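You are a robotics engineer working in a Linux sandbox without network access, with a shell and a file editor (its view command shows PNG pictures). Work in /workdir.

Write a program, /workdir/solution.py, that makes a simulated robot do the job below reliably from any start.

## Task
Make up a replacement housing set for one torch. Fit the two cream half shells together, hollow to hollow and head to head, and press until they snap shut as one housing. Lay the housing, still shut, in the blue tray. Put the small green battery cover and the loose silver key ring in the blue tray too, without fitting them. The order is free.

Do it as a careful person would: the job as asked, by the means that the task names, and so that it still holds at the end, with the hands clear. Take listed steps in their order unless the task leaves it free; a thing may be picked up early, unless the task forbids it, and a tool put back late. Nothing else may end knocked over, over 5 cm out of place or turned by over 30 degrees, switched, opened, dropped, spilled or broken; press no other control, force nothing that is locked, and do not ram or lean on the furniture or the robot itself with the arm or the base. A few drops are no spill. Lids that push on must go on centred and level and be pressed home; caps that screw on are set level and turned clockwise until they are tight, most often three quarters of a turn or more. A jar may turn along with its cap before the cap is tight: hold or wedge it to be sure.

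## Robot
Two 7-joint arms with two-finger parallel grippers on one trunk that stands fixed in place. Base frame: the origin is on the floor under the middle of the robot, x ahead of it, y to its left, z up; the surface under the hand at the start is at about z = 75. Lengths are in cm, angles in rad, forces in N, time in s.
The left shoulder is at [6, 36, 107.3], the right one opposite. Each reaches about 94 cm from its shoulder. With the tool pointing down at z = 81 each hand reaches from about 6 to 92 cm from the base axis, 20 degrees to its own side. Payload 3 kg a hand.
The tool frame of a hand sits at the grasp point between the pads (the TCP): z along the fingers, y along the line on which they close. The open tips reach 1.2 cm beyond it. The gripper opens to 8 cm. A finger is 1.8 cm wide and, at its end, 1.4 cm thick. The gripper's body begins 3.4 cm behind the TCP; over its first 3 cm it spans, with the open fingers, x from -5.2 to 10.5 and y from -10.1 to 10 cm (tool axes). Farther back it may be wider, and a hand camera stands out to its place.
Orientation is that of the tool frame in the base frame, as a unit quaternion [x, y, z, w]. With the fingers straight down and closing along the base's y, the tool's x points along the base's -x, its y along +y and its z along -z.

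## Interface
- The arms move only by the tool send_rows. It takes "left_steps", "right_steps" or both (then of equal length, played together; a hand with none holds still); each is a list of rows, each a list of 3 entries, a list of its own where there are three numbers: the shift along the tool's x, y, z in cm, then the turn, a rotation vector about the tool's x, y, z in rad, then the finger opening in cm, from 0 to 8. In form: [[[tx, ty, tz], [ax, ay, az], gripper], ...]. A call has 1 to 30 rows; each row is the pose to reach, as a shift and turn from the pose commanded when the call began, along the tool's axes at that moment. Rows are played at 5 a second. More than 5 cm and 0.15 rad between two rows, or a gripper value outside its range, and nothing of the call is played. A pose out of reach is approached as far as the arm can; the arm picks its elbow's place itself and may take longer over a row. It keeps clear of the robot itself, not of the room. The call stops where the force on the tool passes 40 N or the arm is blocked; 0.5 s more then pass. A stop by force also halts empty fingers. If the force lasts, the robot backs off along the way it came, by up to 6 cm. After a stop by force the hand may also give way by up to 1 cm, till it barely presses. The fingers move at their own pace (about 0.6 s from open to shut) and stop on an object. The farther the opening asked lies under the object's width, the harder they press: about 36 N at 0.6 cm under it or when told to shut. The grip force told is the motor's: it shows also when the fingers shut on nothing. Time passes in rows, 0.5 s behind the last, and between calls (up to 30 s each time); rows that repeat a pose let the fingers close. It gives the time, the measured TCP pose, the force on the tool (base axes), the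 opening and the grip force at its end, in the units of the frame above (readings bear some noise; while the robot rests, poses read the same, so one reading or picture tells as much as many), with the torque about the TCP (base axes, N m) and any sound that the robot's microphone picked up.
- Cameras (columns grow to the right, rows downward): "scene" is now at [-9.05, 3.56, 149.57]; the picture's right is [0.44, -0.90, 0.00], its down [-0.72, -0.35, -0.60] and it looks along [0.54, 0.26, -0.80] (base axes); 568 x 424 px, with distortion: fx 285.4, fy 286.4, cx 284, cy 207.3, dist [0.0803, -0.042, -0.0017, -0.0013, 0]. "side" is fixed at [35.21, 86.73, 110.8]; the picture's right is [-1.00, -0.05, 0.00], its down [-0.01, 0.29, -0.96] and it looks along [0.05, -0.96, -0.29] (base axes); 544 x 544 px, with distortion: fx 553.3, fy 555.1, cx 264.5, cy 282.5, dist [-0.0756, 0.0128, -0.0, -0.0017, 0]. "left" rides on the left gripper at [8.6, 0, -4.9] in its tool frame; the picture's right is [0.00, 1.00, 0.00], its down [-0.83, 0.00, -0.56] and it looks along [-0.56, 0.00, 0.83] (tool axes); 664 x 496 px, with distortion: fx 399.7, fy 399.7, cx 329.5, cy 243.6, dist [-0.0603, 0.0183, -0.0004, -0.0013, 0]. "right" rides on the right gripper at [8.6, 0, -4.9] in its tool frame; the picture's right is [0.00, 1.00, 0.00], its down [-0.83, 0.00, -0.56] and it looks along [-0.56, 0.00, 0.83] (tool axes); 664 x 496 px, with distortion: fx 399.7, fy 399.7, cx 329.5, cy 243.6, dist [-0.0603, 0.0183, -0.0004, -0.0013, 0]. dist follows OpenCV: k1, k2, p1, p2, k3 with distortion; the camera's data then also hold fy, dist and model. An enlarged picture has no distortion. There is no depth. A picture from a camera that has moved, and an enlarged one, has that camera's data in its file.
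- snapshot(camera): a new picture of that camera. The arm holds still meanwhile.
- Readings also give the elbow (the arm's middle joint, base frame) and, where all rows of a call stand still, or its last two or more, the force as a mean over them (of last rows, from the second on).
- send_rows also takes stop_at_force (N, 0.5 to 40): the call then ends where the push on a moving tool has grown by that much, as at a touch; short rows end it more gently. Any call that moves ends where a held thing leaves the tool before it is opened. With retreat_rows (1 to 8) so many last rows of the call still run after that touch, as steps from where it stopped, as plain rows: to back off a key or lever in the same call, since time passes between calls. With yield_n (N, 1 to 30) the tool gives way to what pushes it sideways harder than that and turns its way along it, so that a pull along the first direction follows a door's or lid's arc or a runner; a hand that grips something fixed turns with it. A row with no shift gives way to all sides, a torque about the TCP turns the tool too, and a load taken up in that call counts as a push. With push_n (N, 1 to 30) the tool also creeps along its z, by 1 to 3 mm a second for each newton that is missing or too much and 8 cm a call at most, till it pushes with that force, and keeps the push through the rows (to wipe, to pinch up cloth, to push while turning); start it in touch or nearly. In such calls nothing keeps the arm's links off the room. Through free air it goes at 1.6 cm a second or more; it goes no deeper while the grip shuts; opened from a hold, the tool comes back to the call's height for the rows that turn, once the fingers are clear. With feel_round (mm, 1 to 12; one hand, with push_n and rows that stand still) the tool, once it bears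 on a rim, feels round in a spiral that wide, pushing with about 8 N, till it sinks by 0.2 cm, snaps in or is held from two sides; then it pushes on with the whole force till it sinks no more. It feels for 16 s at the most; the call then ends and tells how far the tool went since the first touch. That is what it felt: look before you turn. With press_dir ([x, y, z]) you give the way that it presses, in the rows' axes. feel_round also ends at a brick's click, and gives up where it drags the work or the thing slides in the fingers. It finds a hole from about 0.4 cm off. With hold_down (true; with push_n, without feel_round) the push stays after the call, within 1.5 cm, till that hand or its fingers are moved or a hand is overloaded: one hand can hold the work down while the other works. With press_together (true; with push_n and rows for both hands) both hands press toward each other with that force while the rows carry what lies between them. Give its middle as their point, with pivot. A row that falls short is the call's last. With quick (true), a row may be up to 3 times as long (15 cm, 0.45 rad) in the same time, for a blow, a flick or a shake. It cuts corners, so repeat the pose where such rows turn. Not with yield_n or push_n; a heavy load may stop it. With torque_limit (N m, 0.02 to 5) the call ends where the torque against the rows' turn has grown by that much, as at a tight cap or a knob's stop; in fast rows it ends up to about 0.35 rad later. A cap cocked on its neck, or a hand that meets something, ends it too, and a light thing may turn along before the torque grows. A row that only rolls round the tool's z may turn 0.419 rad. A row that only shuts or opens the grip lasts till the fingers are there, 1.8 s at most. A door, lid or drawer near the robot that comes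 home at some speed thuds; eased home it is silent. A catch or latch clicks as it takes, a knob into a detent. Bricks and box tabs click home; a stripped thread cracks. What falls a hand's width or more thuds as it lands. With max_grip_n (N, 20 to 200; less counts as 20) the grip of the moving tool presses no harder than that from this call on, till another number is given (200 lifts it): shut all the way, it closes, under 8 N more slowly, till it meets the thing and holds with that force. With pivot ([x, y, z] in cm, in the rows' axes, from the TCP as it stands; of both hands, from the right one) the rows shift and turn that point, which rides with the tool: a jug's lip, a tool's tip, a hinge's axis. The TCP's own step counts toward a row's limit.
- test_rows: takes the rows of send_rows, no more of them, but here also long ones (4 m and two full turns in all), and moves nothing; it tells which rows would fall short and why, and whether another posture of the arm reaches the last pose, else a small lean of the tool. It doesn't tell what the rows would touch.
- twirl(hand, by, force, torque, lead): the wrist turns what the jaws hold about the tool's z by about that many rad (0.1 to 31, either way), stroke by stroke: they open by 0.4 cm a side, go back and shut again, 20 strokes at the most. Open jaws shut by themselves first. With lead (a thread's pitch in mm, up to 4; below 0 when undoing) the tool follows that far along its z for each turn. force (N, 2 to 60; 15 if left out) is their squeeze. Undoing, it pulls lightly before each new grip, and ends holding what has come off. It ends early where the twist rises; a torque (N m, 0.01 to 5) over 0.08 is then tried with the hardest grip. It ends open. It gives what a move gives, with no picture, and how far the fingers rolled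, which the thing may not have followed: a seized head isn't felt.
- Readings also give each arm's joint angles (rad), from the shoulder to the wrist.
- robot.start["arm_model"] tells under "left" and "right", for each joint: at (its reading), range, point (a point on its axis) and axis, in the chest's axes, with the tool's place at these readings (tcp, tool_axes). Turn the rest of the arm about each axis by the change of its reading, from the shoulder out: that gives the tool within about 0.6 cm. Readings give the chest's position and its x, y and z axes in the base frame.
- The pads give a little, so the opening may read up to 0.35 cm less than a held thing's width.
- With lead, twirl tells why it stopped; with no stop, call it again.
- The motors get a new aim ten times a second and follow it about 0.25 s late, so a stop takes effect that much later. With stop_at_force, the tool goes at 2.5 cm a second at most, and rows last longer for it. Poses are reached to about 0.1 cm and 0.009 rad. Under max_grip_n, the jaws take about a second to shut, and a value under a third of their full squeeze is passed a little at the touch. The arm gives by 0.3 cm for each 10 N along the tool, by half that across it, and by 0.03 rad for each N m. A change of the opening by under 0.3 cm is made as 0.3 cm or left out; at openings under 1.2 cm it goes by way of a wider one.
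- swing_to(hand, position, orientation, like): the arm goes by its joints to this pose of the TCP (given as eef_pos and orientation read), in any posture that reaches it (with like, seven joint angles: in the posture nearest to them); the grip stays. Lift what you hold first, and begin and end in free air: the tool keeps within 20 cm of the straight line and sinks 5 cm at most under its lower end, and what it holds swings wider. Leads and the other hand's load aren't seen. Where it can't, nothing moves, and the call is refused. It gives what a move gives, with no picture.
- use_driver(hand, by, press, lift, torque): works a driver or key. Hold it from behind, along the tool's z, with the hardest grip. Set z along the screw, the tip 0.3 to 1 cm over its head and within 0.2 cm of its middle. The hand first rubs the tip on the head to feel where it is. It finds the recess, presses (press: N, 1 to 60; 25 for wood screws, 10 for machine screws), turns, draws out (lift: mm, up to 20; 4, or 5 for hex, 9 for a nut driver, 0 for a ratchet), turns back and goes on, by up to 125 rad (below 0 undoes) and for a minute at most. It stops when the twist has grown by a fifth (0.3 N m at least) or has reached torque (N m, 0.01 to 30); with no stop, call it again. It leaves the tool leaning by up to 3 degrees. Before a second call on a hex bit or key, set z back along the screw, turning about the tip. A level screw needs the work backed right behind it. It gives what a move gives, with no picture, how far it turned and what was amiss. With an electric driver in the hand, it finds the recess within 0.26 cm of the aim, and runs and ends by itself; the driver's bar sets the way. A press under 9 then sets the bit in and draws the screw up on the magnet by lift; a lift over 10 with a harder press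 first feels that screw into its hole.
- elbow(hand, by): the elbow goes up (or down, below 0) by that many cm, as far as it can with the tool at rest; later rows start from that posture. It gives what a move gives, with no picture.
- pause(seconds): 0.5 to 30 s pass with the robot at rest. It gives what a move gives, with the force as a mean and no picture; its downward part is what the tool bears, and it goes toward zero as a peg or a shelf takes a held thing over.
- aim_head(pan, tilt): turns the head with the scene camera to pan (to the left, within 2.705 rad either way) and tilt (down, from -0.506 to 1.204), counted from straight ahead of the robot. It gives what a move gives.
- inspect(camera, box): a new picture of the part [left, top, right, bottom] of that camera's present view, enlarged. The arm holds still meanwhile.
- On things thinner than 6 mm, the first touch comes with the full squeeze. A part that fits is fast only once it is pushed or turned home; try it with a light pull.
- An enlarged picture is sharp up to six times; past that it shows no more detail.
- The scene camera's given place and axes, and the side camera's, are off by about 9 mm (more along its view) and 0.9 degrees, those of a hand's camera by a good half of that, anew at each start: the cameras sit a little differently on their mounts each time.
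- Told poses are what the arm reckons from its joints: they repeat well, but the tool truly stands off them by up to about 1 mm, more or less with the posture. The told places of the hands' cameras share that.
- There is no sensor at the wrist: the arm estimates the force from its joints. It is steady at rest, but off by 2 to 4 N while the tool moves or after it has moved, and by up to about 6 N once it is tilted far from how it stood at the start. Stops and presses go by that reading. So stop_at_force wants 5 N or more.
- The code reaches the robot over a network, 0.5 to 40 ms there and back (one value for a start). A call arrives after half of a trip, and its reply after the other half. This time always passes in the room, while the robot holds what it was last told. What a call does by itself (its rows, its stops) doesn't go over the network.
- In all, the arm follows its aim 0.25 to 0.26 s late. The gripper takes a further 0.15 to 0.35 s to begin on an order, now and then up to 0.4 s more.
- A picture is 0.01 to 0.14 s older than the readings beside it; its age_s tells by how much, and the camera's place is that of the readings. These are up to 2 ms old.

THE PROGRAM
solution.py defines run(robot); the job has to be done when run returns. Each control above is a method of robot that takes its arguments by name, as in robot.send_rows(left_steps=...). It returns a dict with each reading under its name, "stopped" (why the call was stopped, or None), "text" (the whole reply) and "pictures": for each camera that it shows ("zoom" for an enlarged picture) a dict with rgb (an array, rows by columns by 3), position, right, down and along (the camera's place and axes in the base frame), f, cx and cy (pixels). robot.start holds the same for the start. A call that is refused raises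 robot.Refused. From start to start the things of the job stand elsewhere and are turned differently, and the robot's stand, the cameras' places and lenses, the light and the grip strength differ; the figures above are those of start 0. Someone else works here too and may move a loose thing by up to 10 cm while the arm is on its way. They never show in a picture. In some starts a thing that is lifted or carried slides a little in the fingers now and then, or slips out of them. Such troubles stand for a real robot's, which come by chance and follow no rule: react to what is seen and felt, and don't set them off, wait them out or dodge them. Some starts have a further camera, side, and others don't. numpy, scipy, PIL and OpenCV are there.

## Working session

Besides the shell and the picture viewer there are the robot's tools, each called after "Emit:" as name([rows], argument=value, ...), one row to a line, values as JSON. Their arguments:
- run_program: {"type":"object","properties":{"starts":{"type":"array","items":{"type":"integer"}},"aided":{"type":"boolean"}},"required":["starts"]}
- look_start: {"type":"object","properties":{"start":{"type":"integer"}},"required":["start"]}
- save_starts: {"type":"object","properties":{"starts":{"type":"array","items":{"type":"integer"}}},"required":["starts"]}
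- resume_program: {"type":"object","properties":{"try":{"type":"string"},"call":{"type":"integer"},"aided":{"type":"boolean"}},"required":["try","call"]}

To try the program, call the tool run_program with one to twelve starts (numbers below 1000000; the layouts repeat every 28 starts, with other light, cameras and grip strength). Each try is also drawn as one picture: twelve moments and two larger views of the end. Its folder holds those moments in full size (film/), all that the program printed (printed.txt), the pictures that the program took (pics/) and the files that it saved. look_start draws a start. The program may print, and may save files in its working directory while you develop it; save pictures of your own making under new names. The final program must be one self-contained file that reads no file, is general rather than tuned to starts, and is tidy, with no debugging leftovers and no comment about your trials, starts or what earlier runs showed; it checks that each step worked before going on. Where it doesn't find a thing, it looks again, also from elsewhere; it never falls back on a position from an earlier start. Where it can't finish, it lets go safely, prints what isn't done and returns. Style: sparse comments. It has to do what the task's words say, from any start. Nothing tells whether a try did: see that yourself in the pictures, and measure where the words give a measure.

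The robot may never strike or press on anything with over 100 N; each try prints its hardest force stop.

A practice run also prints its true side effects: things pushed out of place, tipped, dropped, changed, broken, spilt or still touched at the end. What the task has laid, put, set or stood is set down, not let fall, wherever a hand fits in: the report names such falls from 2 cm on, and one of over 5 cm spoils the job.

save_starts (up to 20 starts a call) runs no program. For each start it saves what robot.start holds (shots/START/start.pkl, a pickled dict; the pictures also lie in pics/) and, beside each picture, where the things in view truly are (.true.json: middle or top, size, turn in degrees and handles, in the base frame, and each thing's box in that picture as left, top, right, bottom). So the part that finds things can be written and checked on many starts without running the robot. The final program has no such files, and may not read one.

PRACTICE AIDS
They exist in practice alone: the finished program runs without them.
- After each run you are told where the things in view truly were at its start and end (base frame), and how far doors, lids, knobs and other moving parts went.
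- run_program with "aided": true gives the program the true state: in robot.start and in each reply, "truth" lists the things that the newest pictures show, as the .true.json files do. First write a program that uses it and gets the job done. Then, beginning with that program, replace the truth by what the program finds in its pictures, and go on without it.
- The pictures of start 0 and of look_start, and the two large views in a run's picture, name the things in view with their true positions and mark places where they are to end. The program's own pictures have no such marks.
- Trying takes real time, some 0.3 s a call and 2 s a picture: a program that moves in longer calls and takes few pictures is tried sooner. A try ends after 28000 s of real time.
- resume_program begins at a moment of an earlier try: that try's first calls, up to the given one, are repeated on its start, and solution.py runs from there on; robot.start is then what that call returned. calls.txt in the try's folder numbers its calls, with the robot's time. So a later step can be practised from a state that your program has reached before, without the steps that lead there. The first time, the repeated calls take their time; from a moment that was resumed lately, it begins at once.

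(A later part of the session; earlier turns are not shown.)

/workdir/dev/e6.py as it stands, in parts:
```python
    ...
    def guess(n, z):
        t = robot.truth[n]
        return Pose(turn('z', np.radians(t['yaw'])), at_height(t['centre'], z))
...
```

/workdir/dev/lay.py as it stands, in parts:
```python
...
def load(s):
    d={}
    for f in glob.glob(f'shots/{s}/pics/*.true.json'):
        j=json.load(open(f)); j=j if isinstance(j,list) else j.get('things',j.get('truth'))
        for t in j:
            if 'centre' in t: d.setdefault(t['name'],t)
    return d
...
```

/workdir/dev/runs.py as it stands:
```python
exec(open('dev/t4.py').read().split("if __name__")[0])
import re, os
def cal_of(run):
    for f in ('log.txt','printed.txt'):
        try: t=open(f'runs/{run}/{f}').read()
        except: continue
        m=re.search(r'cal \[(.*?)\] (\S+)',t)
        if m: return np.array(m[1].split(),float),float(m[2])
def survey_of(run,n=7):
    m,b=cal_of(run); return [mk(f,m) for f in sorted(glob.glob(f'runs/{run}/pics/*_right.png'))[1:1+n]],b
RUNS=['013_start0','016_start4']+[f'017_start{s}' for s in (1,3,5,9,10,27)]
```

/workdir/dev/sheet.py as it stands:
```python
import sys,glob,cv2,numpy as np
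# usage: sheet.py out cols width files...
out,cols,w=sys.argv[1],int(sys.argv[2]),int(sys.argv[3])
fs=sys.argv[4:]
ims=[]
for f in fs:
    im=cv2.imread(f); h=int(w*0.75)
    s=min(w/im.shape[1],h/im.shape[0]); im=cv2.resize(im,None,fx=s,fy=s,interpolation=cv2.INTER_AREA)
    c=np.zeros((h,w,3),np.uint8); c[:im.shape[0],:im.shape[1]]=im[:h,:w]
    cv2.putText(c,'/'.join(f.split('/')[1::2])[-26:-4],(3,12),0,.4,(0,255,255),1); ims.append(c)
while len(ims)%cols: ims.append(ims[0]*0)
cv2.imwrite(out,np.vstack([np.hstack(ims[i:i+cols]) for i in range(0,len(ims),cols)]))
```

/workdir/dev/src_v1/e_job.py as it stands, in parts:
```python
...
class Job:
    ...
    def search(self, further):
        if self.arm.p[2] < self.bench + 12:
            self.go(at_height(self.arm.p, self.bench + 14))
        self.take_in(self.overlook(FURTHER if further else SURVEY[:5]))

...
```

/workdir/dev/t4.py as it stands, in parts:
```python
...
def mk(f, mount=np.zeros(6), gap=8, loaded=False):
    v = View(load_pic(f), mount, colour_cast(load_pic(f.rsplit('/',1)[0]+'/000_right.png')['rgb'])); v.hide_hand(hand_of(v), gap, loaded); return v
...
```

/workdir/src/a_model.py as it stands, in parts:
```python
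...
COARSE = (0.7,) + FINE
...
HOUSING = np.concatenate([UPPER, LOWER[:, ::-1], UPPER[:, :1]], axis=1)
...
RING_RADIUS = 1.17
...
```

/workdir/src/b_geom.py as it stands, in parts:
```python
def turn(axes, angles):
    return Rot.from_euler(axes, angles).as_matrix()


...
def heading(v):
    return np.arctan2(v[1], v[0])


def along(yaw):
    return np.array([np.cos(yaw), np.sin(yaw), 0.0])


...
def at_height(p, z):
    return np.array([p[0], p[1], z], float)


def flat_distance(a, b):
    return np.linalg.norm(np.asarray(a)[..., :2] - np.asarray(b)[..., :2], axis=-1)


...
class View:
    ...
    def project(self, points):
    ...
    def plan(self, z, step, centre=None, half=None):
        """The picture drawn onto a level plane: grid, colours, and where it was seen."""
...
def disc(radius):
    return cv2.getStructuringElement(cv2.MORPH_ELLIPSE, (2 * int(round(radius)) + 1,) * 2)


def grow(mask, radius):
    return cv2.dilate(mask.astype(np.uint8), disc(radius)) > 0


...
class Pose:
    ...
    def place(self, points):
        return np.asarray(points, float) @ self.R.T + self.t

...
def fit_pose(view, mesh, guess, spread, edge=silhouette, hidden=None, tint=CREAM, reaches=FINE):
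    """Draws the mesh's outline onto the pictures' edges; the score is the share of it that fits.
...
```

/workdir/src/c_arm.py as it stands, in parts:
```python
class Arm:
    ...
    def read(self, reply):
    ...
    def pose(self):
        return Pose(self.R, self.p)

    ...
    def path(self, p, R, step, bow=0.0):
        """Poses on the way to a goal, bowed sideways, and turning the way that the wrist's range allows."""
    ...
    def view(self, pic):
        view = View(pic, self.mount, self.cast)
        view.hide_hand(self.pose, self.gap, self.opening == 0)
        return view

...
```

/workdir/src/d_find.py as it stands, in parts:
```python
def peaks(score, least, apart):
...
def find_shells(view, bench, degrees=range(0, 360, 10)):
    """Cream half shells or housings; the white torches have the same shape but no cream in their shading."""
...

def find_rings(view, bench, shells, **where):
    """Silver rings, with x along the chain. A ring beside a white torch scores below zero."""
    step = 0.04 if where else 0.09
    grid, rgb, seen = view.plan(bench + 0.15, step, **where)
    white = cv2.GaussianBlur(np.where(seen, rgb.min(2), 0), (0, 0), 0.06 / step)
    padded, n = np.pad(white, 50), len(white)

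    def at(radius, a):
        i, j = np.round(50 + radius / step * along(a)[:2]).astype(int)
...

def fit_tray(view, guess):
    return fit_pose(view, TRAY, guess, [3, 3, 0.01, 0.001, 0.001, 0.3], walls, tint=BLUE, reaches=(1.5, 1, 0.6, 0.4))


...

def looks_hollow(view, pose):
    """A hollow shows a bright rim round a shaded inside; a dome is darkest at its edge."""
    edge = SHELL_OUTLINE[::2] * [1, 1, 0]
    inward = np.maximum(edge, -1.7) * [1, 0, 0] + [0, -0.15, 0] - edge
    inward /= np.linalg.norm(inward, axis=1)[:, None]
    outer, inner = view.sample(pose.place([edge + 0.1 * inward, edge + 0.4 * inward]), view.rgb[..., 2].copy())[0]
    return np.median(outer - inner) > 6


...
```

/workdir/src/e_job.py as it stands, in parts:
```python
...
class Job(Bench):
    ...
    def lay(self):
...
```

```bash
cd /workdir; cat > dev/t16.py <<'EOF'
exec(open('dev/runs.py').read())
for run,lo,hi in (('029_start0',30,70),('029_start5',55,85),('029_start7',105,135)):
    m,b=cal_of(run)
    for f in sorted(glob.glob(f'runs/{run}/pics/*_right.png')):
        n=int(os.path.basename(f)[:3])
        if lo<=n<=hi:
            v=mk(f,m); sh=find_shells(v,b); print(run,n,[(p.t[:2].round(1).tolist(),round(float(p.score),2)) for p in find_rings(v,b,sh)],len(sh))
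EOF
python3 dev/t16.py; awk '($1>=30&&$1<=33)||($1>=174&&$1<=176)||($1>=190&&$1<=192)' runs/029_start2/trace.txt | cut -c1-100
```

```text
029_start0 45 [([46.9, -7.0], 0.85)] 2
029_start0 47 [([47.0, -7.0], 1.0)] 2
029_start0 57 [([47.1, -7.0], -1.0)] 2
029_start0 60 [([47.0, -7.0], 0.98)] 2
029_start0 64 [([47.1, -6.9], 1.0)] 2
029_start0 66 [([71.6, -37.7], -1.0), ([75.6, -39.1], -1.0)] 0
029_start0 69 [([47.0, -7.0], 1.0)] 1
029_start5 76 [([64.4, -20.0], -1.0)] 1
029_start5 79 [([64.3, -20.0], 1.0)] 0
029_start5 84 [([64.3, -20.0], -1.0)] 2
029_start7 126 [([68.0, -21.9], -1.0)] 1
029_start7 128 [([68.0, -22.0], 1.0)] 0
029_start7 133 [] 1
029_start7 135 [([68.0, -21.9], 0.99)] 0
30 60.7 [ 60.5 -28.1  76.3] [-0.01  0.58  0.13  2.17 -0.21  0.41 -1.57] 2.44 [ 1.4  1.1 -1.5]
31 62.7 [ 60.5 -28.1  77.8] [-0.02  0.54  0.15  2.18 -0.2   0.43 -1.57] 2.44 [ 0.   2.2 -2.3]
32 64.5 [ 60.5 -28.2  80.7] [-0.04  0.47  0.17  2.2  -0.18  0.48 -1.59] 2.4 [ 1.   0.7 -2.5]
33 66.1 [ 52.5 -28.1  80.8] [-0.04  0.32  0.18  2.48 -0.19  0.36 -1.55] 1.88 [ 0.9  1.3 -1.1] stoppe
174 279.2 [ 50.6 -28.4  80.7] [-0.29  0.31  0.4   2.53 -0.35  0.34 -1.6 ] 2.4 [-1.   1.7 -0.9]
175 280.8 [ 42.5 -28.4  80.8] [-0.43  0.18  0.54  2.78 -0.39  0.24 -2.03] 2.4 [ 0.5  2.3 -2.4]
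176 282.2 [ 49.3 -28.3  80.8] [-0.32  0.29  0.42  2.57 -0.36  0.32 -1.66] 0.0 [-0.9  2.  -1.7] stopp
190 304.9 [ 42.3 -28.2  80.7] [-0.18  0.15  0.34  2.8  -0.23  0.2  -0.16] 2.48 [-0.4  1.2 -0.7]
191 306.4 [ 50.4 -28.2  80.8] [-0.18  0.29  0.3   2.55 -0.25  0.32 -0.18] 2.48 [-0.9 -0.1 -1.5]
192 307.9 [ 44.8 -28.2  80.7] [-0.25  0.2   0.38  2.72 -0.3   0.24 -0.46] 0.4 [ 1.5  1.1 -1.6] stopp
```

```bash
cd /workdir; python3 dev/sheet.py dev/m.png 2 600 runs/029_start0/pics/057_right.png runs/029_start5/pics/076_right.png runs/029_start7/pics/126_right.png runs/029_start0/pics/066_right.png
```

```text
(no output)
```

View /workdir/dev/m.png

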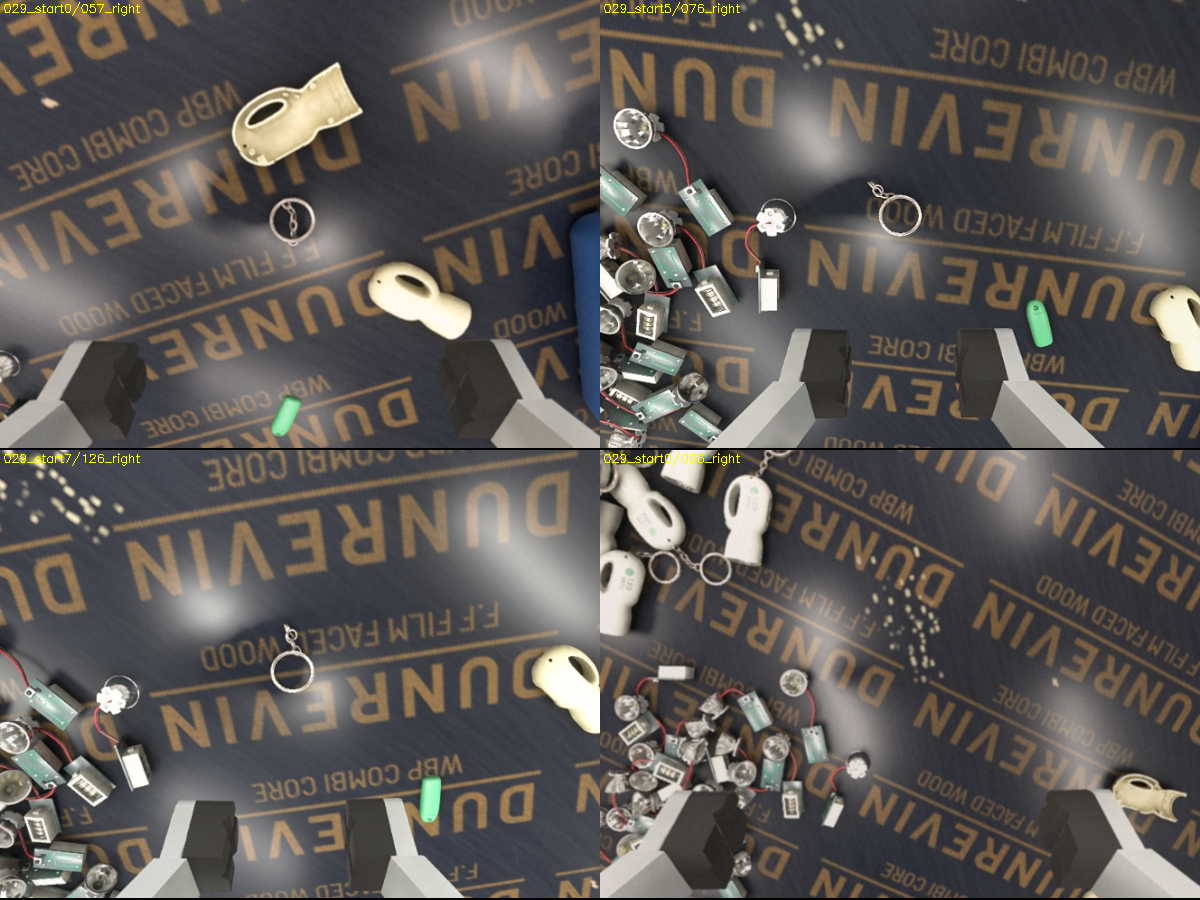

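```bash
cd /workdir; cat > dev/t17.py <<'EOF'
exec(open('dev/runs.py').read())
from multiprocessing import Pool
cv2.setNumThreads(1)
def feats(a):
    run,f=a
    try: m,b=cal_of(run)
    except: return []
    if len(m)!=6: return []
    v=mk(f,m); sh=find_shells(v,b); out=[]
    rings=find_rings(v,b,sh)
    if not rings: return out
    step=0.09; grid,rgb,seen=v.plan(b+0.15,step)
    white=cv2.GaussianBlur(np.where(seen,rgb.min(2),0),(0,0),0.06/step)
    bulk=cv2.morphologyEx(white,cv2.MORPH_OPEN,disc(0.8/step))
    ok=~grow(rgb[...,0]<0.8*rgb[...,1]-20,0.3/step)
    for s in sh: ok&=flat_distance(grid,s.t)>4.2
    d=lambda r: bulk-cv2.erode(np.where(seen,bulk,255),disc(r/step))
    d4,d2=d(0.4),d(0.18)
    warm=rgb[...,0]-rgb[...,2]
    for p in rings:
        near=(flat_distance(grid,p.t)<4.4)
        A=near&ok&(bulk>130)&(d4>55); B=near&ok&(bulk>120)&(d2>45)
        out.append((f,p.t[:2].round(1).tolist(),float(p.score),A.sum()*step**2,B.sum()*step**2,float(np.median(warm[A])) if A.any() else 0,float(bulk[A].max()) if A.any() else 0, float(np.percentile(d2[near&ok],99)) if (near&ok).any() else 0,seen[near].mean()))
    return out
if __name__=='__main__':
    jobs=[(os.path.basename(r),f) for r in sorted(glob.glob('runs/0[12]*')) if os.path.basename(r)>='013' for f in sorted(glob.glob(r+'/pics/*_right.png'))[:70]]
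    print(len(jobs), os.cpu_count())
    with Pool() as p: R=sum(p.map(feats,jobs),[])
    pickle.dump(R,open('dev/ringfeat.pkl','wb')); print(len(R))
EOF
time python3 dev/t17.py
```

```text
874 2
735
real	3m49.583s
user	7m19.273s
sys	0m10.427s
```

```bash
cd /workdir; cat > dev/t18.py <<'EOF'
import pickle,re,sys,numpy as np
sys.path.insert(0,'dev'); import lay
R=pickle.load(open('dev/ringfeat.pkl','rb'))
att=[];loose=[]
for r in R:
    s=int(re.search(r'start(\d+)',r[0])[1]); T=lay.load(s%28); u=np.array(T['mating upper half']['centre'][:2])
    d=np.array(r[1])-u
    isatt = d[0]>12 and d[1]<-33
    if isatt: att.append(r+(d.round(0).tolist(),))
    else: loose.append(r+(d.round(0).tolist(),))
print(len(att),len(loose))
f=lambda r:print(r[0][5:].replace('/pics',''),r[1],*[round(x,2) for x in r[2:9]],r[9])
print('loose with A>0.03 or B>0.01'); [f(r) for r in loose if r[3]>0.03 or r[4]>0.01]
print('attached, weakest'); [f(r) for r in sorted(att,key=lambda r:r[4])[:14]]
print(np.percentile([r[5] for r in att],[0,5,50,95,100]), np.percentile([r[7] for r in att],[0,5,50,95,100]))
import collections; print(collections.Counter(tuple(r[9]) for r in att))
EOF
python3 dev/t18.py
```

```text
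Traceback (most recent call last):
  File "/workdir/dev/t18.py", line 6, in <module>
    s=int(re.search(r'start(\d+)',r[0])[1]); T=lay.load(s%28); u=np.array(T['mating upper half']['centre'][:2])
                                                                          ~^^^^^^^^^^^^^^^^^^^^^
KeyError: 'mating upper half'
```

```bash
cd /workdir; sed -i "s/u=np.array(T\['mating upper half'\]\['centre'\]\[:2\])/u=np.array(T['mating upper half']['centre'][:2]) if 'mating upper half' in T else np.array(T['press ram']['centre'][:2])-[21.2,25]/" dev/t18.py; python3 dev/t18.py
```

```text
Traceback (most recent call last):
  File "/workdir/dev/t18.py", line 6, in <module>
    s=int(re.search(r'start(\d+)',r[0])[1]); T=lay.load(s%28); u=np.array(T['mating upper half']['centre'][:2]) if 'mating upper half' in T else np.array(T['press ram']['centre'][:2])-[21.2,25]
                                                                                                                                                          ~^^^^^^^^^^^^^
KeyError: 'press ram'
```

```bash
cd /workdir; cat dev/lay.py; python3 - <<'EOF'
import sys; sys.path.insert(0,'dev'); import lay
for s in range(28):
    T=lay.load(s)
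    if 'mating upper half' not in T: print(s, list(T))
EOF
```

```text
import json,glob,numpy as np
np.set_printoptions(suppress=True,precision=1,linewidth=200)
def load(s):
    d={}
    for f in glob.glob(f'shots/{s}/pics/*.true.json'):
        j=json.load(open(f)); j=j if isinstance(j,list) else j.get('things',j.get('truth'))
        for t in j:
            if 'centre' in t: d.setdefault(t['name'],t)
    return d
def rect(p,t):
    a=np.radians(t['yaw']); q=(np.array(p[:2])-t['centre'][:2])@np.array([[np.cos(a),-np.sin(a)],[np.sin(a),np.cos(a)]])
    return np.linalg.norm(np.maximum(abs(q)-np.array(t['size'][:2])/2,0))
if __name__=='__main__':
  print(load(0)['blue parts tray'])
  for s in range(9,28):
    d=load(s)
    r=np.array(d['press ram']['centre'][:2]) if 'press ram' in d else np.array(d['press lever']['centre'][:2])+[5.1,-4.2] if 'press lever' in d else np.array(d['mating upper half']['centre'][:2])+[21.2,25]
    col=r-[8,0]
    g=lambda n:np.array(d[n]['centre'][:2]) if n in d else np.array([np.nan]*2)
    T=d['blue parts tray']
    print(s,r,'tray',g('blue parts tray')-r,T['yaw'],'low',g('lower shell')-r,'cov',g('battery cover')-r,'ring',g('key ring')-r,'| col',np.array([np.linalg.norm(g(n)-col) for n in('blue parts tray','lower shell','battery cover','key ring')]),'tray',np.array([rect(p,T) for p in(r-[21.2,25],g('lower shell'),g('battery cover'),g('key ring'))]))
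1 ['lower shell', 'battery cover', 'blue parts tray', 'key ring', 'press lever', 'press ram', 'light module', 'torch', 'screw jar']
2 ['lower shell', 'battery cover', 'blue parts tray', 'key ring', 'press lever', 'press ram', 'torch button', 'torch', 'screw jar', 'light module', 'tester power slider']
9 ['lower shell', 'battery cover', 'blue parts tray', 'key ring', 'press lever', 'light module']
10 ['lower shell', 'battery cover', 'blue parts tray', 'key ring', 'press lever', 'press ram', 'torch', 'light module', 'screw jar']
25 ['lower shell', 'battery cover', 'blue parts tray', 'key ring', 'press lever', 'press ram', 'light module', 'torch', 'torch button', 'screw jar']
```

```bash
cd /workdir; sed -i "s/np.array(T\['press ram'\]\['centre'\]\[:2\])-\[21.2,25\]/np.array(T['press lever']['centre'][:2])-[16.1,29.2]/" dev/t18.py; python3 dev/t18.py
```

```text
317 418
loose with A>0.03 or B>0.01
017_start27/000_right.png [93.1, -16.2] -1.0 0.29 0.15 13.94 166.03 36.53 1.0 [40.0, -18.0]
017_start27/150_right.png [57.9, -28.5] -1.0 0.35 0.0 3.0 160.87 29.57 1.0 [5.0, -30.0]
017_start27/184_right.png [57.9, -28.5] -1.0 0.11 0.0 2.39 152.89 26.05 1.0 [5.0, -30.0]
017_start3/013_right.png [69.2, -8.3] 0.78 0.0 0.11 0 0 37.15 0.67 [11.0, -5.0]
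017_start3/131_right.png [41.9, 5.4] -1.0 0.46 0.36 19.54 243.28 29.59 1.0 [-16.0, 8.0]
020_start27/000_right.png [93.1, -16.2] -1.0 0.3 0.18 14.04 167.73 35.97 1.0 [40.0, -18.0]
020_start27/194_right.png [57.9, -28.5] 0.86 0.02 0.03 14.39 134.21 31.49 0.79 [5.0, -30.0]
020_start27/268_right.png [57.9, -28.5] -1.0 0.22 0.28 1.7 155.4 39.62 0.77 [5.0, -30.0]
023_start11/030_right.png [71.2, -11.1] -1.0 0.36 0.11 14.95 134.09 29.24 0.84 [13.0, -3.0]
023_start11/085_right.png [71.3, -11.2] 0.67 0.07 0.02 14.37 203.11 21.88 1.0 [14.0, -3.0]
023_start15/007_right.png [60.5, -21.4] 1.0 0.04 0.0 5.15 170.97 11.11 1.0 [13.0, -18.0]
023_start2/177_right.png [44.0, 24.4] -1.0 0.36 0.06 -3.17 174.7 29.61 1.0 [-4.0, 27.0]
023_start2/222_right.png [44.4, 24.6] -1.0 0.49 0.11 5.15 174.78 29.21 1.0 [-3.0, 28.0]
023_start27/000_right.png [93.2, -16.2] -1.0 0.37 0.23 13.29 176.89 39.27 1.0 [40.0, -18.0]
026_start0/220_right.png [55.1, -6.7] 1.0 0.0 0.06 0 0 35.11 1.0 [7.0, -9.0]
029_start0/057_right.png [47.1, -7.0] -1.0 0.2 0.13 13.73 132.81 42.38 1.0 [-1.0, -9.0]
029_start0/069_right.png [47.0, -7.0] 1.0 0.0 0.15 0 0 27.48 1.0 [-1.0, -9.0]
029_start0/076_right.png [47.1, -7.1] -1.0 0.17 0.06 9.22 135.78 17.07 1.0 [-1.0, -9.0]
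029_start0/099_right.png [47.1, -7.0] 0.82 0.0 0.17 0 0 39.53 1.0 [-1.0, -9.0]
029_start0/110_right.png [47.0, -7.0] -1.0 0.4 0.29 47.77 133.06 32.81 1.0 [-1.0, -9.0]
029_start0/117_right.png [47.1, -7.1] -1.0 0.17 0.06 8.77 136.24 17.1 1.0 [-1.0, -9.0]
029_start0/139_right.png [47.1, -7.0] -1.0 0.22 0.17 13.81 135.41 42.75 1.0 [-1.0, -9.0]
029_start0/156_right.png [47.1, -7.1] -1.0 0.11 0.06 10.77 135.92 15.21 1.0 [-1.0, -9.0]
029_start0/177_right.png [47.1, -7.0] -1.0 0.33 0.17 14.4 138.94 41.07 1.0 [-1.0, -9.0]
029_start0/187_right.png [47.0, -7.0] 1.0 0.0 0.19 0 0 33.63 1.0 [-1.0, -9.0]
029_start0/194_right.png [47.1, -7.1] -1.0 0.17 0.07 10.57 137.51 15.3 1.0 [-1.0, -9.0]
029_start5/076_right.png [64.4, -20.0] -1.0 0.25 0.11 10.75 138.63 22.98 1.0 [12.0, -17.0]
029_start5/084_right.png [64.3, -20.0] -1.0 0.32 0.28 7.66 169.51 13.26 0.67 [12.0, -17.0]
029_start5/123_right.png [64.4, -20.0] 0.99 0.0 0.05 0 0 21.84 1.0 [12.0, -17.0]
029_start5/163_right.png [64.4, -20.0] -1.0 0.12 0.08 8.51 130.84 22.14 1.0 [12.0, -17.0]
029_start5/202_right.png [64.4, -20.0] 1.0 0.0 0.05 0 0 22.2 1.0 [12.0, -17.0]
029_start5/211_right.png [64.4, -20.0] 1.0 0.05 0.01 4.07 160.51 16.15 1.0 [12.0, -17.0]
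029_start7/010_right.png [68.2, -22.5] -1.0 0.15 0.14 8.03 147.04 22.96 1.0 [10.0, -14.0]
029_start7/126_right.png [68.0, -21.9] -1.0 0.12 0.03 24.89 142.36 25.81 1.0 [10.0, -14.0]
029_start7/135_right.png [68.0, -21.9] 0.99 0.0 0.02 0 0 12.06 1.0 [10.0, -14.0]
029_start7/137_right.png [68.1, -22.0] 0.99 0.0 0.15 0 0 28.02 1.0 [10.0, -14.0]
029_start7/177_right.png [68.1, -22.0] -1.0 0.15 0.2 11.92 145.2 25.37 1.0 [10.0, -14.0]
029_start7/205_right.png [68.0, -21.9] 0.96 0.03 0.0 20.93 134.48 25.24 1.0 [10.0, -14.0]
029_start7/214_right.png [68.0, -21.9] -1.0 0.11 0.04 3.36 175.52 12.58 1.0 [10.0, -14.0]
029_start7/216_right.png [68.0, -22.0] 0.97 0.0 0.11 0 0 23.62 1.0 [10.0, -14.0]
029_start7/244_right.png [68.0, -21.9] -1.0 0.13 0.04 23.16 142.43 25.71 1.0 [10.0, -14.0]
029_start7/254_right.png [68.1, -22.0] 0.99 0.0 0.12 0 0 23.39 1.0 [10.0, -14.0]
attached, weakest
013_start4/007_right.png [75.8, -44.2] 1.0 0.0 0.0 0 0 12.57 0.68 [28.0, -41.0]
017_start27/184_right.png [68.8, -45.4] 1.0 0.0 0.0 0 0 11.72 0.67 [16.0, -47.0]
017_start27/212_right.png [68.8, -45.4] 1.0 0.0 0.0 0 0 12.1 0.66 [16.0, -47.0]
017_start9/098_right.png [71.1, -56.6] 0.61 0.0 0.0 0 0 11.55 0.56 [18.0, -54.0]
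017_start9/208_right.png [71.1, -56.5] 1.0 0.05 0.0 14.1 152.84 46.12 1.0 [18.0, -54.0]
017_start9/208_right.png [68.7, -50.3] 0.99 0.0 0.0 0 0 32.45 1.0 [16.0, -47.0]
029_start5/103_right.png [80.7, -43.9] 1.0 0.0 0.0 0 0 36.25 0.9 [28.0, -41.0]
029_start5/117_right.png [68.8, -50.4] 1.0 0.0 0.0 0 0 25.19 1.0 [16.0, -47.0]
017_start3/000_right.png [73.8, -50.4] -1.0 0.62 0.02 10.96 212.17 29.31 1.0 [16.0, -47.0]
029_start5/117_right.png [71.1, -56.6] 0.96 0.07 0.09 12.97 145.82 34.3 0.8 [18.0, -54.0]
017_start5/000_right.png [68.8, -50.5] -1.0 0.7 0.13 17.95 196.14 32.03 1.0 [16.0, -48.0]
024_start0/1041_right.png [71.6, -37.8] -1.0 0.3 0.15 15.25 154.38 40.21 0.86 [24.0, -40.0]
029_start5/000_right.png [68.8, -50.4] -1.0 0.71 0.15 17.83 196.18 31.2 1.0 [16.0, -47.0]
024_start0/180_right.png [71.7, -37.8] -1.0 0.37 0.15 14.61 151.88 39.62 0.88 [24.0, -40.0]
[-0.5  0.6  8.7 18.7 22.1] [ 11.5  40.1  75.9 105.8 122.1]
Counter({(24.0, -40.0): 119, (28.0, -41.0): 88, (16.0, -47.0): 36, (18.0, -54.0): 33, (16.0, -48.0): 27, (27.0, -50.0): 10, (27.0, -49.0): 2, (19.0, -54.0): 1, (24.0, -39.0): 1})
```

```bash
cd /workdir; cat > dev/t19.py <<'EOF'
exec(open('dev/runs.py').read())
sys.path.insert(0,'dev'); import lay
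def white_bodies(view, bench, centre, lo=110, con=30):
    grid, rgb, seen = view.plan(bench + 1.0, 0.2, centre, 10)
    bulk = cv2.morphologyEx(np.where(seen, rgb.min(2), 0), cv2.MORPH_OPEN, disc(4))
    ground = cv2.morphologyEx(bulk, cv2.MORPH_OPEN, disc(14))
    near = flat_distance(grid, centre) < 5.2
    return ((bulk > lo) & (bulk > ground + con))[near], seen[near]
R=pickle.load(open('dev/ringfeat.pkl','rb')); G=collections.defaultdict(list)
for r in R:
    run=r[0].split('/')[1]; s=int(re.search(r'start(\d+)',r[0])[1]); T=lay.load(s%28); u=np.array(T['mating upper half']['centre'][:2]) if 'mating upper half' in T else np.array(T['press lever']['centre'][:2])-[16.1,29.2]
    d=np.array(r[1])-u; att=bool(d[0]>12 and d[1]<-33)
    if r[0].endswith('000_right.png') or d[0]>35: continue
    key=next((k for k in G if k[0]==run and flat_distance(k[1],r[1])<1), (run,tuple(r[1]),att)); G[key].append(r[0])
out=[]
for (run,xy,att),fs in G.items():
    m,b=cal_of(run); V=[]
    for f in fs[:14]:
        v=mk(f,m); w,seen=white_bodies(v,b,np.r_[xy,b]); V.append((f[-13:-10],w,seen,v.c))
    single=[(round(w.sum()*.04,1),n) for n,w,seen,c in V if seen.mean()>0.9]
    pairs=[(round((a[1]&c[1]).sum()*.04,1),a[0],c[0]) for a,c in itertools.combinations(V,2) if a[2].mean()>0.9 and c[2].mean()>0.9 and np.linalg.norm(a[3]-c[3])>6]
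    out.append((att,run,xy,single,pairs))
for att in (True,False):
    S=sorted([(s[0],o[1],o[2],s[1]) for o in out if o[0]==att for s in o[3]],reverse=not att); P=sorted([(p[0],o[1],o[2],p[1:]) for o in out if o[0]==att for p in o[4]],reverse=not att)
    print(att,len(S),len(P),'frac flagged',np.mean([s[0]>0.3 for s in S]),np.mean([s[0]>0.3 for s in P]))
    if att: [print(' s',*s) for s in S[:8]]
    seen=set()
    for p in P:
        if p[1:3] not in seen and len(seen)<12: seen.add(p[1:3]); print(' p',*p)
EOF
time python3 dev/t19.py
```

```text
True 145 297 frac flagged 1.0 1.0
 s 2.0 029_start5 (68.8, -50.4) 117
 s 3.0 027_start0 (66.0, -51.7) 249
 s 3.6 029_start5 (68.8, -50.4) 101
 s 3.7 017_start27 (71.1, -51.5) 251
 s 3.7 029_start5 (68.8, -50.4) 146
 s 3.8 017_start9 (68.7, -50.4) 208
 s 3.9 029_start5 (68.8, -50.4) 185
 s 4.1 029_start5 (68.8, -50.4) 224
 p 0.8 029_start5 (68.8, -50.4) ('101', '117')
 p 2.9 017_start9 (68.7, -50.4) ('098', '208')
 p 5.1 017_start27 (68.8, -45.3) ('154', '251')
 p 6.5 029_start5 (76.7, -42.5) ('117', '148')
 p 8.0 020_start27 (76.7, -37.5) ('194', '223')
 p 9.5 029_start0 (71.6, -37.7) ('198', '200')
 p 9.7 027_start0 (71.6, -37.7) ('249', '251')
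 p 9.9 017_start27 (76.7, -37.5) ('157', '251')
 p 10.1 026_start0 (71.6, -37.7) ('309', '311')
 p 10.5 024_start0 (71.6, -37.8) ('072', '074')
 p 18.8 027_start0 (75.6, -39.0) ('249', '251')
 p 19.4 029_start0 (75.5, -39.0) ('198', '200')
False 203 519 frac flagged 0.645320197044335 0.20809248554913296
 p 11.8 027_start0 (55.1, -6.7) ('060', '229')
 p 11.2 029_start0 (46.9, -7.0) ('045', '057')
 p 7.0 029_start5 (64.3, -20.1) ('086', '088')
 p 6.9 024_start0 (55.1, -6.7) ('021', '023')
 p 6.2 029_start7 (68.2, -22.4) ('126', '137')
 p 5.7 017_start1 (63.0, 2.4) ('010', '030')
 p 4.8 029_start2 (60.5, -28.2) ('007', '025')
 p 3.3 023_start2 (60.5, -28.2) ('007', '118')
 p 2.2 023_start15 (60.5, -21.4) ('007', '104')
 p 0.8 026_start0 (55.1, -6.7) ('220', '227')
 p 0.8 017_start5 (64.3, -20.1) ('007', '010')
 p 0.7 029_start0 (55.1, -6.7) ('017', '025')
real	0m24.408s
user	0m23.518s
sys	0m0.829s
```

```bash
cd /workdir; python3 - <<'EOF'
s=open('dev/t19.py').read()
a=s.index('def white_bodies'); b=s.index("R=pickle")
s=s[:a]+'''def white_bodies(view, bench, centre):
    grid, rgb, seen = view.plan(bench + 1.0, 0.1, centre, 8)
    r, g, b = cv2.split(rgb)
    bulk = cv2.morphologyEx(np.where(seen, rgb.min(2), 0), cv2.MORPH_OPEN, disc(7))
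    cream = cv2.morphologyEx(np.uint8((g > 130) & (b < 0.85 * g) & (r < 1.16 * g)), cv2.MORPH_OPEN, disc(2))
    step = bulk - cv2.erode(np.where(seen, bulk, 255), disc(RAD))
    near = flat_distance(grid, centre) < 5.2
    return (grow((bulk > 110) & (step > CON) & ~grow(cream, 12), 3))[near], seen[near]
RAD,CON=map(int,sys.argv[1:3])
'''+s[b:]
s=s.replace('*.04','*.01').replace('S[:8]','S[:4]').replace('len(seen)<12','len(seen)<4').replace("    if att: [print","    [print")
open('dev/t19.py','w').write(s)
EOF
python3 dev/t19.py 4 45 > /tmp/a & python3 dev/t19.py 3 50 > /tmp/b; wait; paste /tmp/a /tmp/b | column -t -s$'\t'
```

```text
bash: column: command not found
```

```bash
cat /tmp/a /tmp/b
```

```text
True 145 297 frac flagged 1.0 1.0
 s 3.4 017_start9 (68.7, -50.4) 208
 s 4.0 029_start5 (68.8, -50.4) 101
 s 4.5 027_start0 (66.0, -51.7) 249
 s 4.8 017_start9 (68.7, -50.4) 098
 p 1.4 017_start9 (68.7, -50.4) ('098', '208')
 p 1.8 029_start5 (68.8, -50.4) ('101', '117')
 p 4.4 017_start27 (68.8, -45.3) ('218', '251')
 p 5.0 029_start5 (76.7, -42.5) ('117', '148')
False 203 519 frac flagged 0.33004926108374383 0.03275529865125241
 s 10.0 023_start27 (54.2, 26.8) 132
 s 8.8 028_start0 (35.9, 20.8) 448
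 s 7.8 017_start1 (63.0, 2.4) 030
 s 6.6 017_start1 (63.0, 2.4) 010
 p 5.5 017_start1 (63.0, 2.4) ('010', '015')
 p 1.7 029_start0 (46.9, -7.0) ('076', '099')
 p 1.0 023_start15 (60.5, -21.4) ('007', '104')
 p 0.9 029_start7 (68.2, -22.4) ('126', '137')
True 145 297 frac flagged 1.0 1.0
 s 3.2 017_start9 (68.7, -50.4) 208
 s 3.6 027_start0 (66.0, -51.7) 249
 s 3.7 029_start5 (68.8, -50.4) 101
 s 3.8 029_start5 (68.8, -50.4) 117
 p 1.1 017_start9 (68.7, -50.4) ('098', '208')
 p 1.2 029_start5 (68.8, -50.4) ('101', '117')
 p 2.7 029_start5 (76.7, -42.5) ('117', '148')
 p 3.5 017_start27 (68.8, -45.3) ('154', '251')
False 203 519 frac flagged 0.2315270935960591 0.02697495183044316
 s 7.3 023_start27 (54.2, 26.8) 132
 s 7.2 028_start0 (35.9, 20.8) 448
 s 6.7 017_start1 (63.0, 2.4) 030
 s 5.9 017_start1 (63.0, 2.4) 010
 p 5.0 017_start1 (63.0, 2.4) ('010', '015')
 p 1.1 029_start0 (46.9, -7.0) ('076', '099')
 p 0.9 023_start15 (60.5, -21.4) ('007', '104')
 p 0.7 029_start7 (68.2, -22.4) ('126', '137')
```

```bash
cd /workdir; python3 dev/sheet.py dev/m.png 3 420 runs/017_start1/pics/010_right.png runs/017_start1/pics/030_right.png runs/017_start9/pics/098_right.png runs/017_start9/pics/208_right.png runs/029_start5/pics/101_right.png runs/029_start5/pics/117_right.png
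```

```text
(no output)
```

View /workdir/dev/m.png

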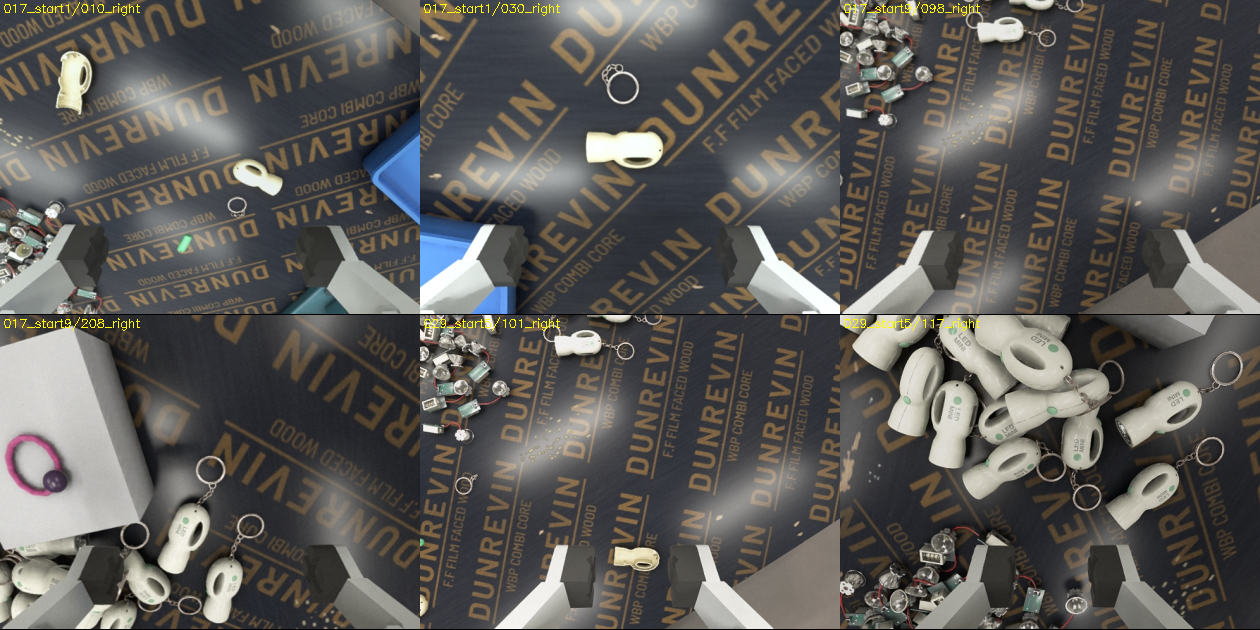

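```bash
cd /workdir; python3 - <<'EOF'
p='src/d_find.py'; s=open(p).read()
a=s.index("def find_rings("); b=s.index("def fit_tray(")
s=s[:a]+'''def find_rings(view, bench, **where):
    """Silver rings, each with its y along the line on which its chain is least in the way."""
    step = 0.04 if where else 0.09
    grid, rgb, seen = view.plan(bench + 0.15, step, **where)
    white = cv2.GaussianBlur(np.where(seen, rgb.min(2), 0), (0, 0), 0.06 / step)
    padded, n = np.pad(white, 50), len(white)

    def at(radius, a):
        i, j = np.round(50 + radius / step * along(a)[:2]).astype(int)
        return padded[i:i + n, j:j + n]

    ridges = [at(RING_RADIUS, a) - np.maximum(at(RING_RADIUS - 0.36, a), at(RING_RADIUS + 0.36, a))
              for a in np.arange(24) * np.pi / 12]
    score = sum(np.clip(ridge / 30, -0.5, 1) for ridge in ridges) / 24
    thin = cv2.morphologyEx(white, cv2.MORPH_TOPHAT, disc(0.35 / step))
    metal = np.maximum(thin - 25, 0) * (rgb[..., 2] > 0.85 * rgb[..., 1])
    found = []
    for cell in peaks(score, 0.6, 1.5 / step):
        near = flat_distance(grid, grid[cell])
        centre = np.average(grid[near < 0.25], axis=0, weights=np.maximum(score[near < 0.25] - 0.7 * score[cell], 0))
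        beside = (near > 1.55) & (near < 3.6)
        yaw = min(np.arange(18) * np.pi / 18,
                  key=lambda a: metal[beside] @ np.exp(-((grid[beside] - centre) @ along(a) / 1.3) ** 2))
        found.append(Pose(turn('z', yaw), at_height(centre, bench), score[cell]))
    return found


def white_bodies(view, ring, shells):
    """Square millimetres round a ring that look like a white torch, and the share of them in view."""
    grid, rgb, seen = view.plan(ring.t[2] + 1.0, 0.1, ring.t, 8)
    r, g, b = cv2.split(rgb)
    bulk = cv2.morphologyEx(np.where(seen, rgb.min(2), 0), cv2.MORPH_OPEN, disc(7))
    cream = cv2.morphologyEx(np.uint8((g > 130) & (b < 0.85 * g) & (r < 1.16 * g)), cv2.MORPH_OPEN, disc(2))
    marks = grow((bulk > 110) & (bulk - cv2.erode(np.where(seen, bulk, 255), disc(3)) > 50) & ~grow(cream, 12), 3)
    for shell in shells:
        marks &= flat_distance(grid, shell.t) > 4.4
    near = flat_distance(grid, ring.t) < 5.4
    return marks[near], seen[near].mean()


'''+s[b:]
s=s.replace('''def looks_hollow(''','''def fit_housing(view, guess, floor):
    """The pose of the shut housing, however it has rolled."""
    best = Pose(guess.R, guess.t)
    for roll, flip in itertools.product((-0.3, 3.4, 0.6, 2.5, -1.4, 1.6), (0, np.pi)):
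        start = Pose(turn('ZX', [heading(guess.R[:, 0]) + flip, roll]), at_height(guess.t, floor + 1.25))
        fit = fit_pose(view, HOUSING, start, [1, 1, 0.08, 0.3, 0.05, 0.3], reaches=COARSE)
        best = max(best, fit, key=lambda pose: pose.score)
        if best.score > 0.85:
            break
    return best


def looks_hollow(''')
open(p,'w').write(s)
EOF
cat > dev/t20.py <<'EOF'
exec(open('dev/runs.py').read())
def eul(R): return Rot.from_matrix(R).as_euler('ZYX', degrees=True).round(1)
run='028_start0'; m,b=cal_of(run)
for n,xy,fl in [(69,(45.9,-14.6),0),(73,(45.9,-14.6),0),(110,(45.9,-14.6),0),(127,(41,19),.3),(131,(41,19),.3),(147,(36.2,19.3),.3),(149,(36.2,19.3),.3),(152,(36.2,19.3),.3),(168,(35.1,16),.3),(171,(35.1,16),.3),(189,(36.4,23.8),.3),(207,(42,16.7),.3),(227,(35.7,21.5),.3),(230,(35.7,21.5),.3),(508,(35.6,16),.3)]:
    v=mk(f'runs/{run}/pics/{n:03d}_right.png',m); c=[p for p in find_shells(v,b) if flat_distance(p.t,xy)<2.5]
    g=c[0] if c else Pose(turn('z',2.44),np.r_[xy,b]); t=time.time(); f=fit_housing(v,g,b+fl)
    print(n,len(c),g.t[:2],round(float(g.score),2),'|',f.t,eul(f.R),round(f.score,2),round(time.time()-t,1))
for n,xy in [(369,(55.1,-6.7)),(382,(56,-7.6)),(418,(38.3,21.5)),(448,(36,20.7)),(464,(36.2,20.3)),(474,(36.3,20.2))]:
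    v=mk(f'runs/{run}/pics/{n:03d}_right.png',m)
    for p in find_rings(v,b):
        uv=v.project(p.place([[0,0,0],[0,3.3,0],[0,-3.3,0]])).astype(int); im=v.rgb[...,::-1].astype(np.uint8).copy(); cv2.line(im,tuple(uv[1]),tuple(uv[2]),(0,0,255),1)
        cv2.imwrite(f'/tmp/r{n}.png',im[max(uv[0,1]-90,0):uv[0,1]+90,max(uv[0,0]-120,0):uv[0,0]+120])
run='029_start0'; m,b=cal_of(run)
for f in sorted(glob.glob(f'runs/{run}/pics/0[45]*_zoom.png')):
    print(f,[(p.t,p.score) for p in find_rings(mk(f,m,3.9),b,centre=np.array([47,-7,b]),half=3.5)]); os.system(f'cp {f} /tmp/r999.png')
EOF
python3 dev/t20.py; python3 dev/sheet.py dev/m.png 4 300 /tmp/r???.png
```

```text
69 1 [ 45.79 -14.44] 0.66 | [ 45.67 -14.67  76.24] [138.5   0.1 -20.6] 0.98 0.1
73 1 [ 47.06 -13.62] 0.5 | [ 45.88 -14.11  76.22] [148.8  -1.6  33. ] 0.4 0.6
110 1 [ 47.11 -13.68] 0.47 | [ 46.26 -13.98  76.17] [114.7  14.7  35.1] 0.29 0.6
127 1 [41.53 20.59] 0.61 | [41.12 19.45 76.61] [140.9  -3.   69.9] 0.48 0.6
131 1 [41.24 19.13] 0.71 | [40.95 19.04 76.55] [135.5   0.4 -22.6] 1.0 0.1
147 1 [35.9  19.01] 0.71 | [36.01 19.17 76.56] [ 119.1    0.8 -155.7] 1.0 0.2
149 1 [36.24 20.09] 0.61 | [36.04 19.2  76.59] [ 118.6   -0.1 -160.6] 1.0 0.2
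152 1 [37.48 19.52] 0.57 | [36.39 19.52 76.6 ] [112.2 -11.   73.8] 0.28 0.7
168 1 [35.61 17.34] 0.62 | [35.7  16.84 76.56] [138.5   6.4 145.1] 0.21 0.6
171 1 [35.07 16.22] 0.64 | [34.94 15.82 76.57] [ 132.8   -0.  -159. ] 0.95 0.2
189 1 [36.34 23.69] 0.7 | [36.29 23.54 76.52] [ 144.9    0.4 -158.9] 0.99 0.2
207 1 [42.17 17.19] 0.63 | [41.92 16.85 76.63] [  47.5   -0.6 -157.6] 0.99 0.2
227 1 [36.5  21.81] 0.67 | [35.28 21.6  76.5 ] [ 83.6   1.  -76.1] 0.7 0.7
230 1 [35.75 21.85] 0.66 | [35.36 21.6  76.56] [  82.1    1.7 -161.1] 1.0 0.2
508 1 [35.44 16.19] 0.68 | [35.45 15.91 76.52] [ 128.7    1.  -159.1] 0.96 0.2
runs/029_start0/pics/051_zoom.png []
```

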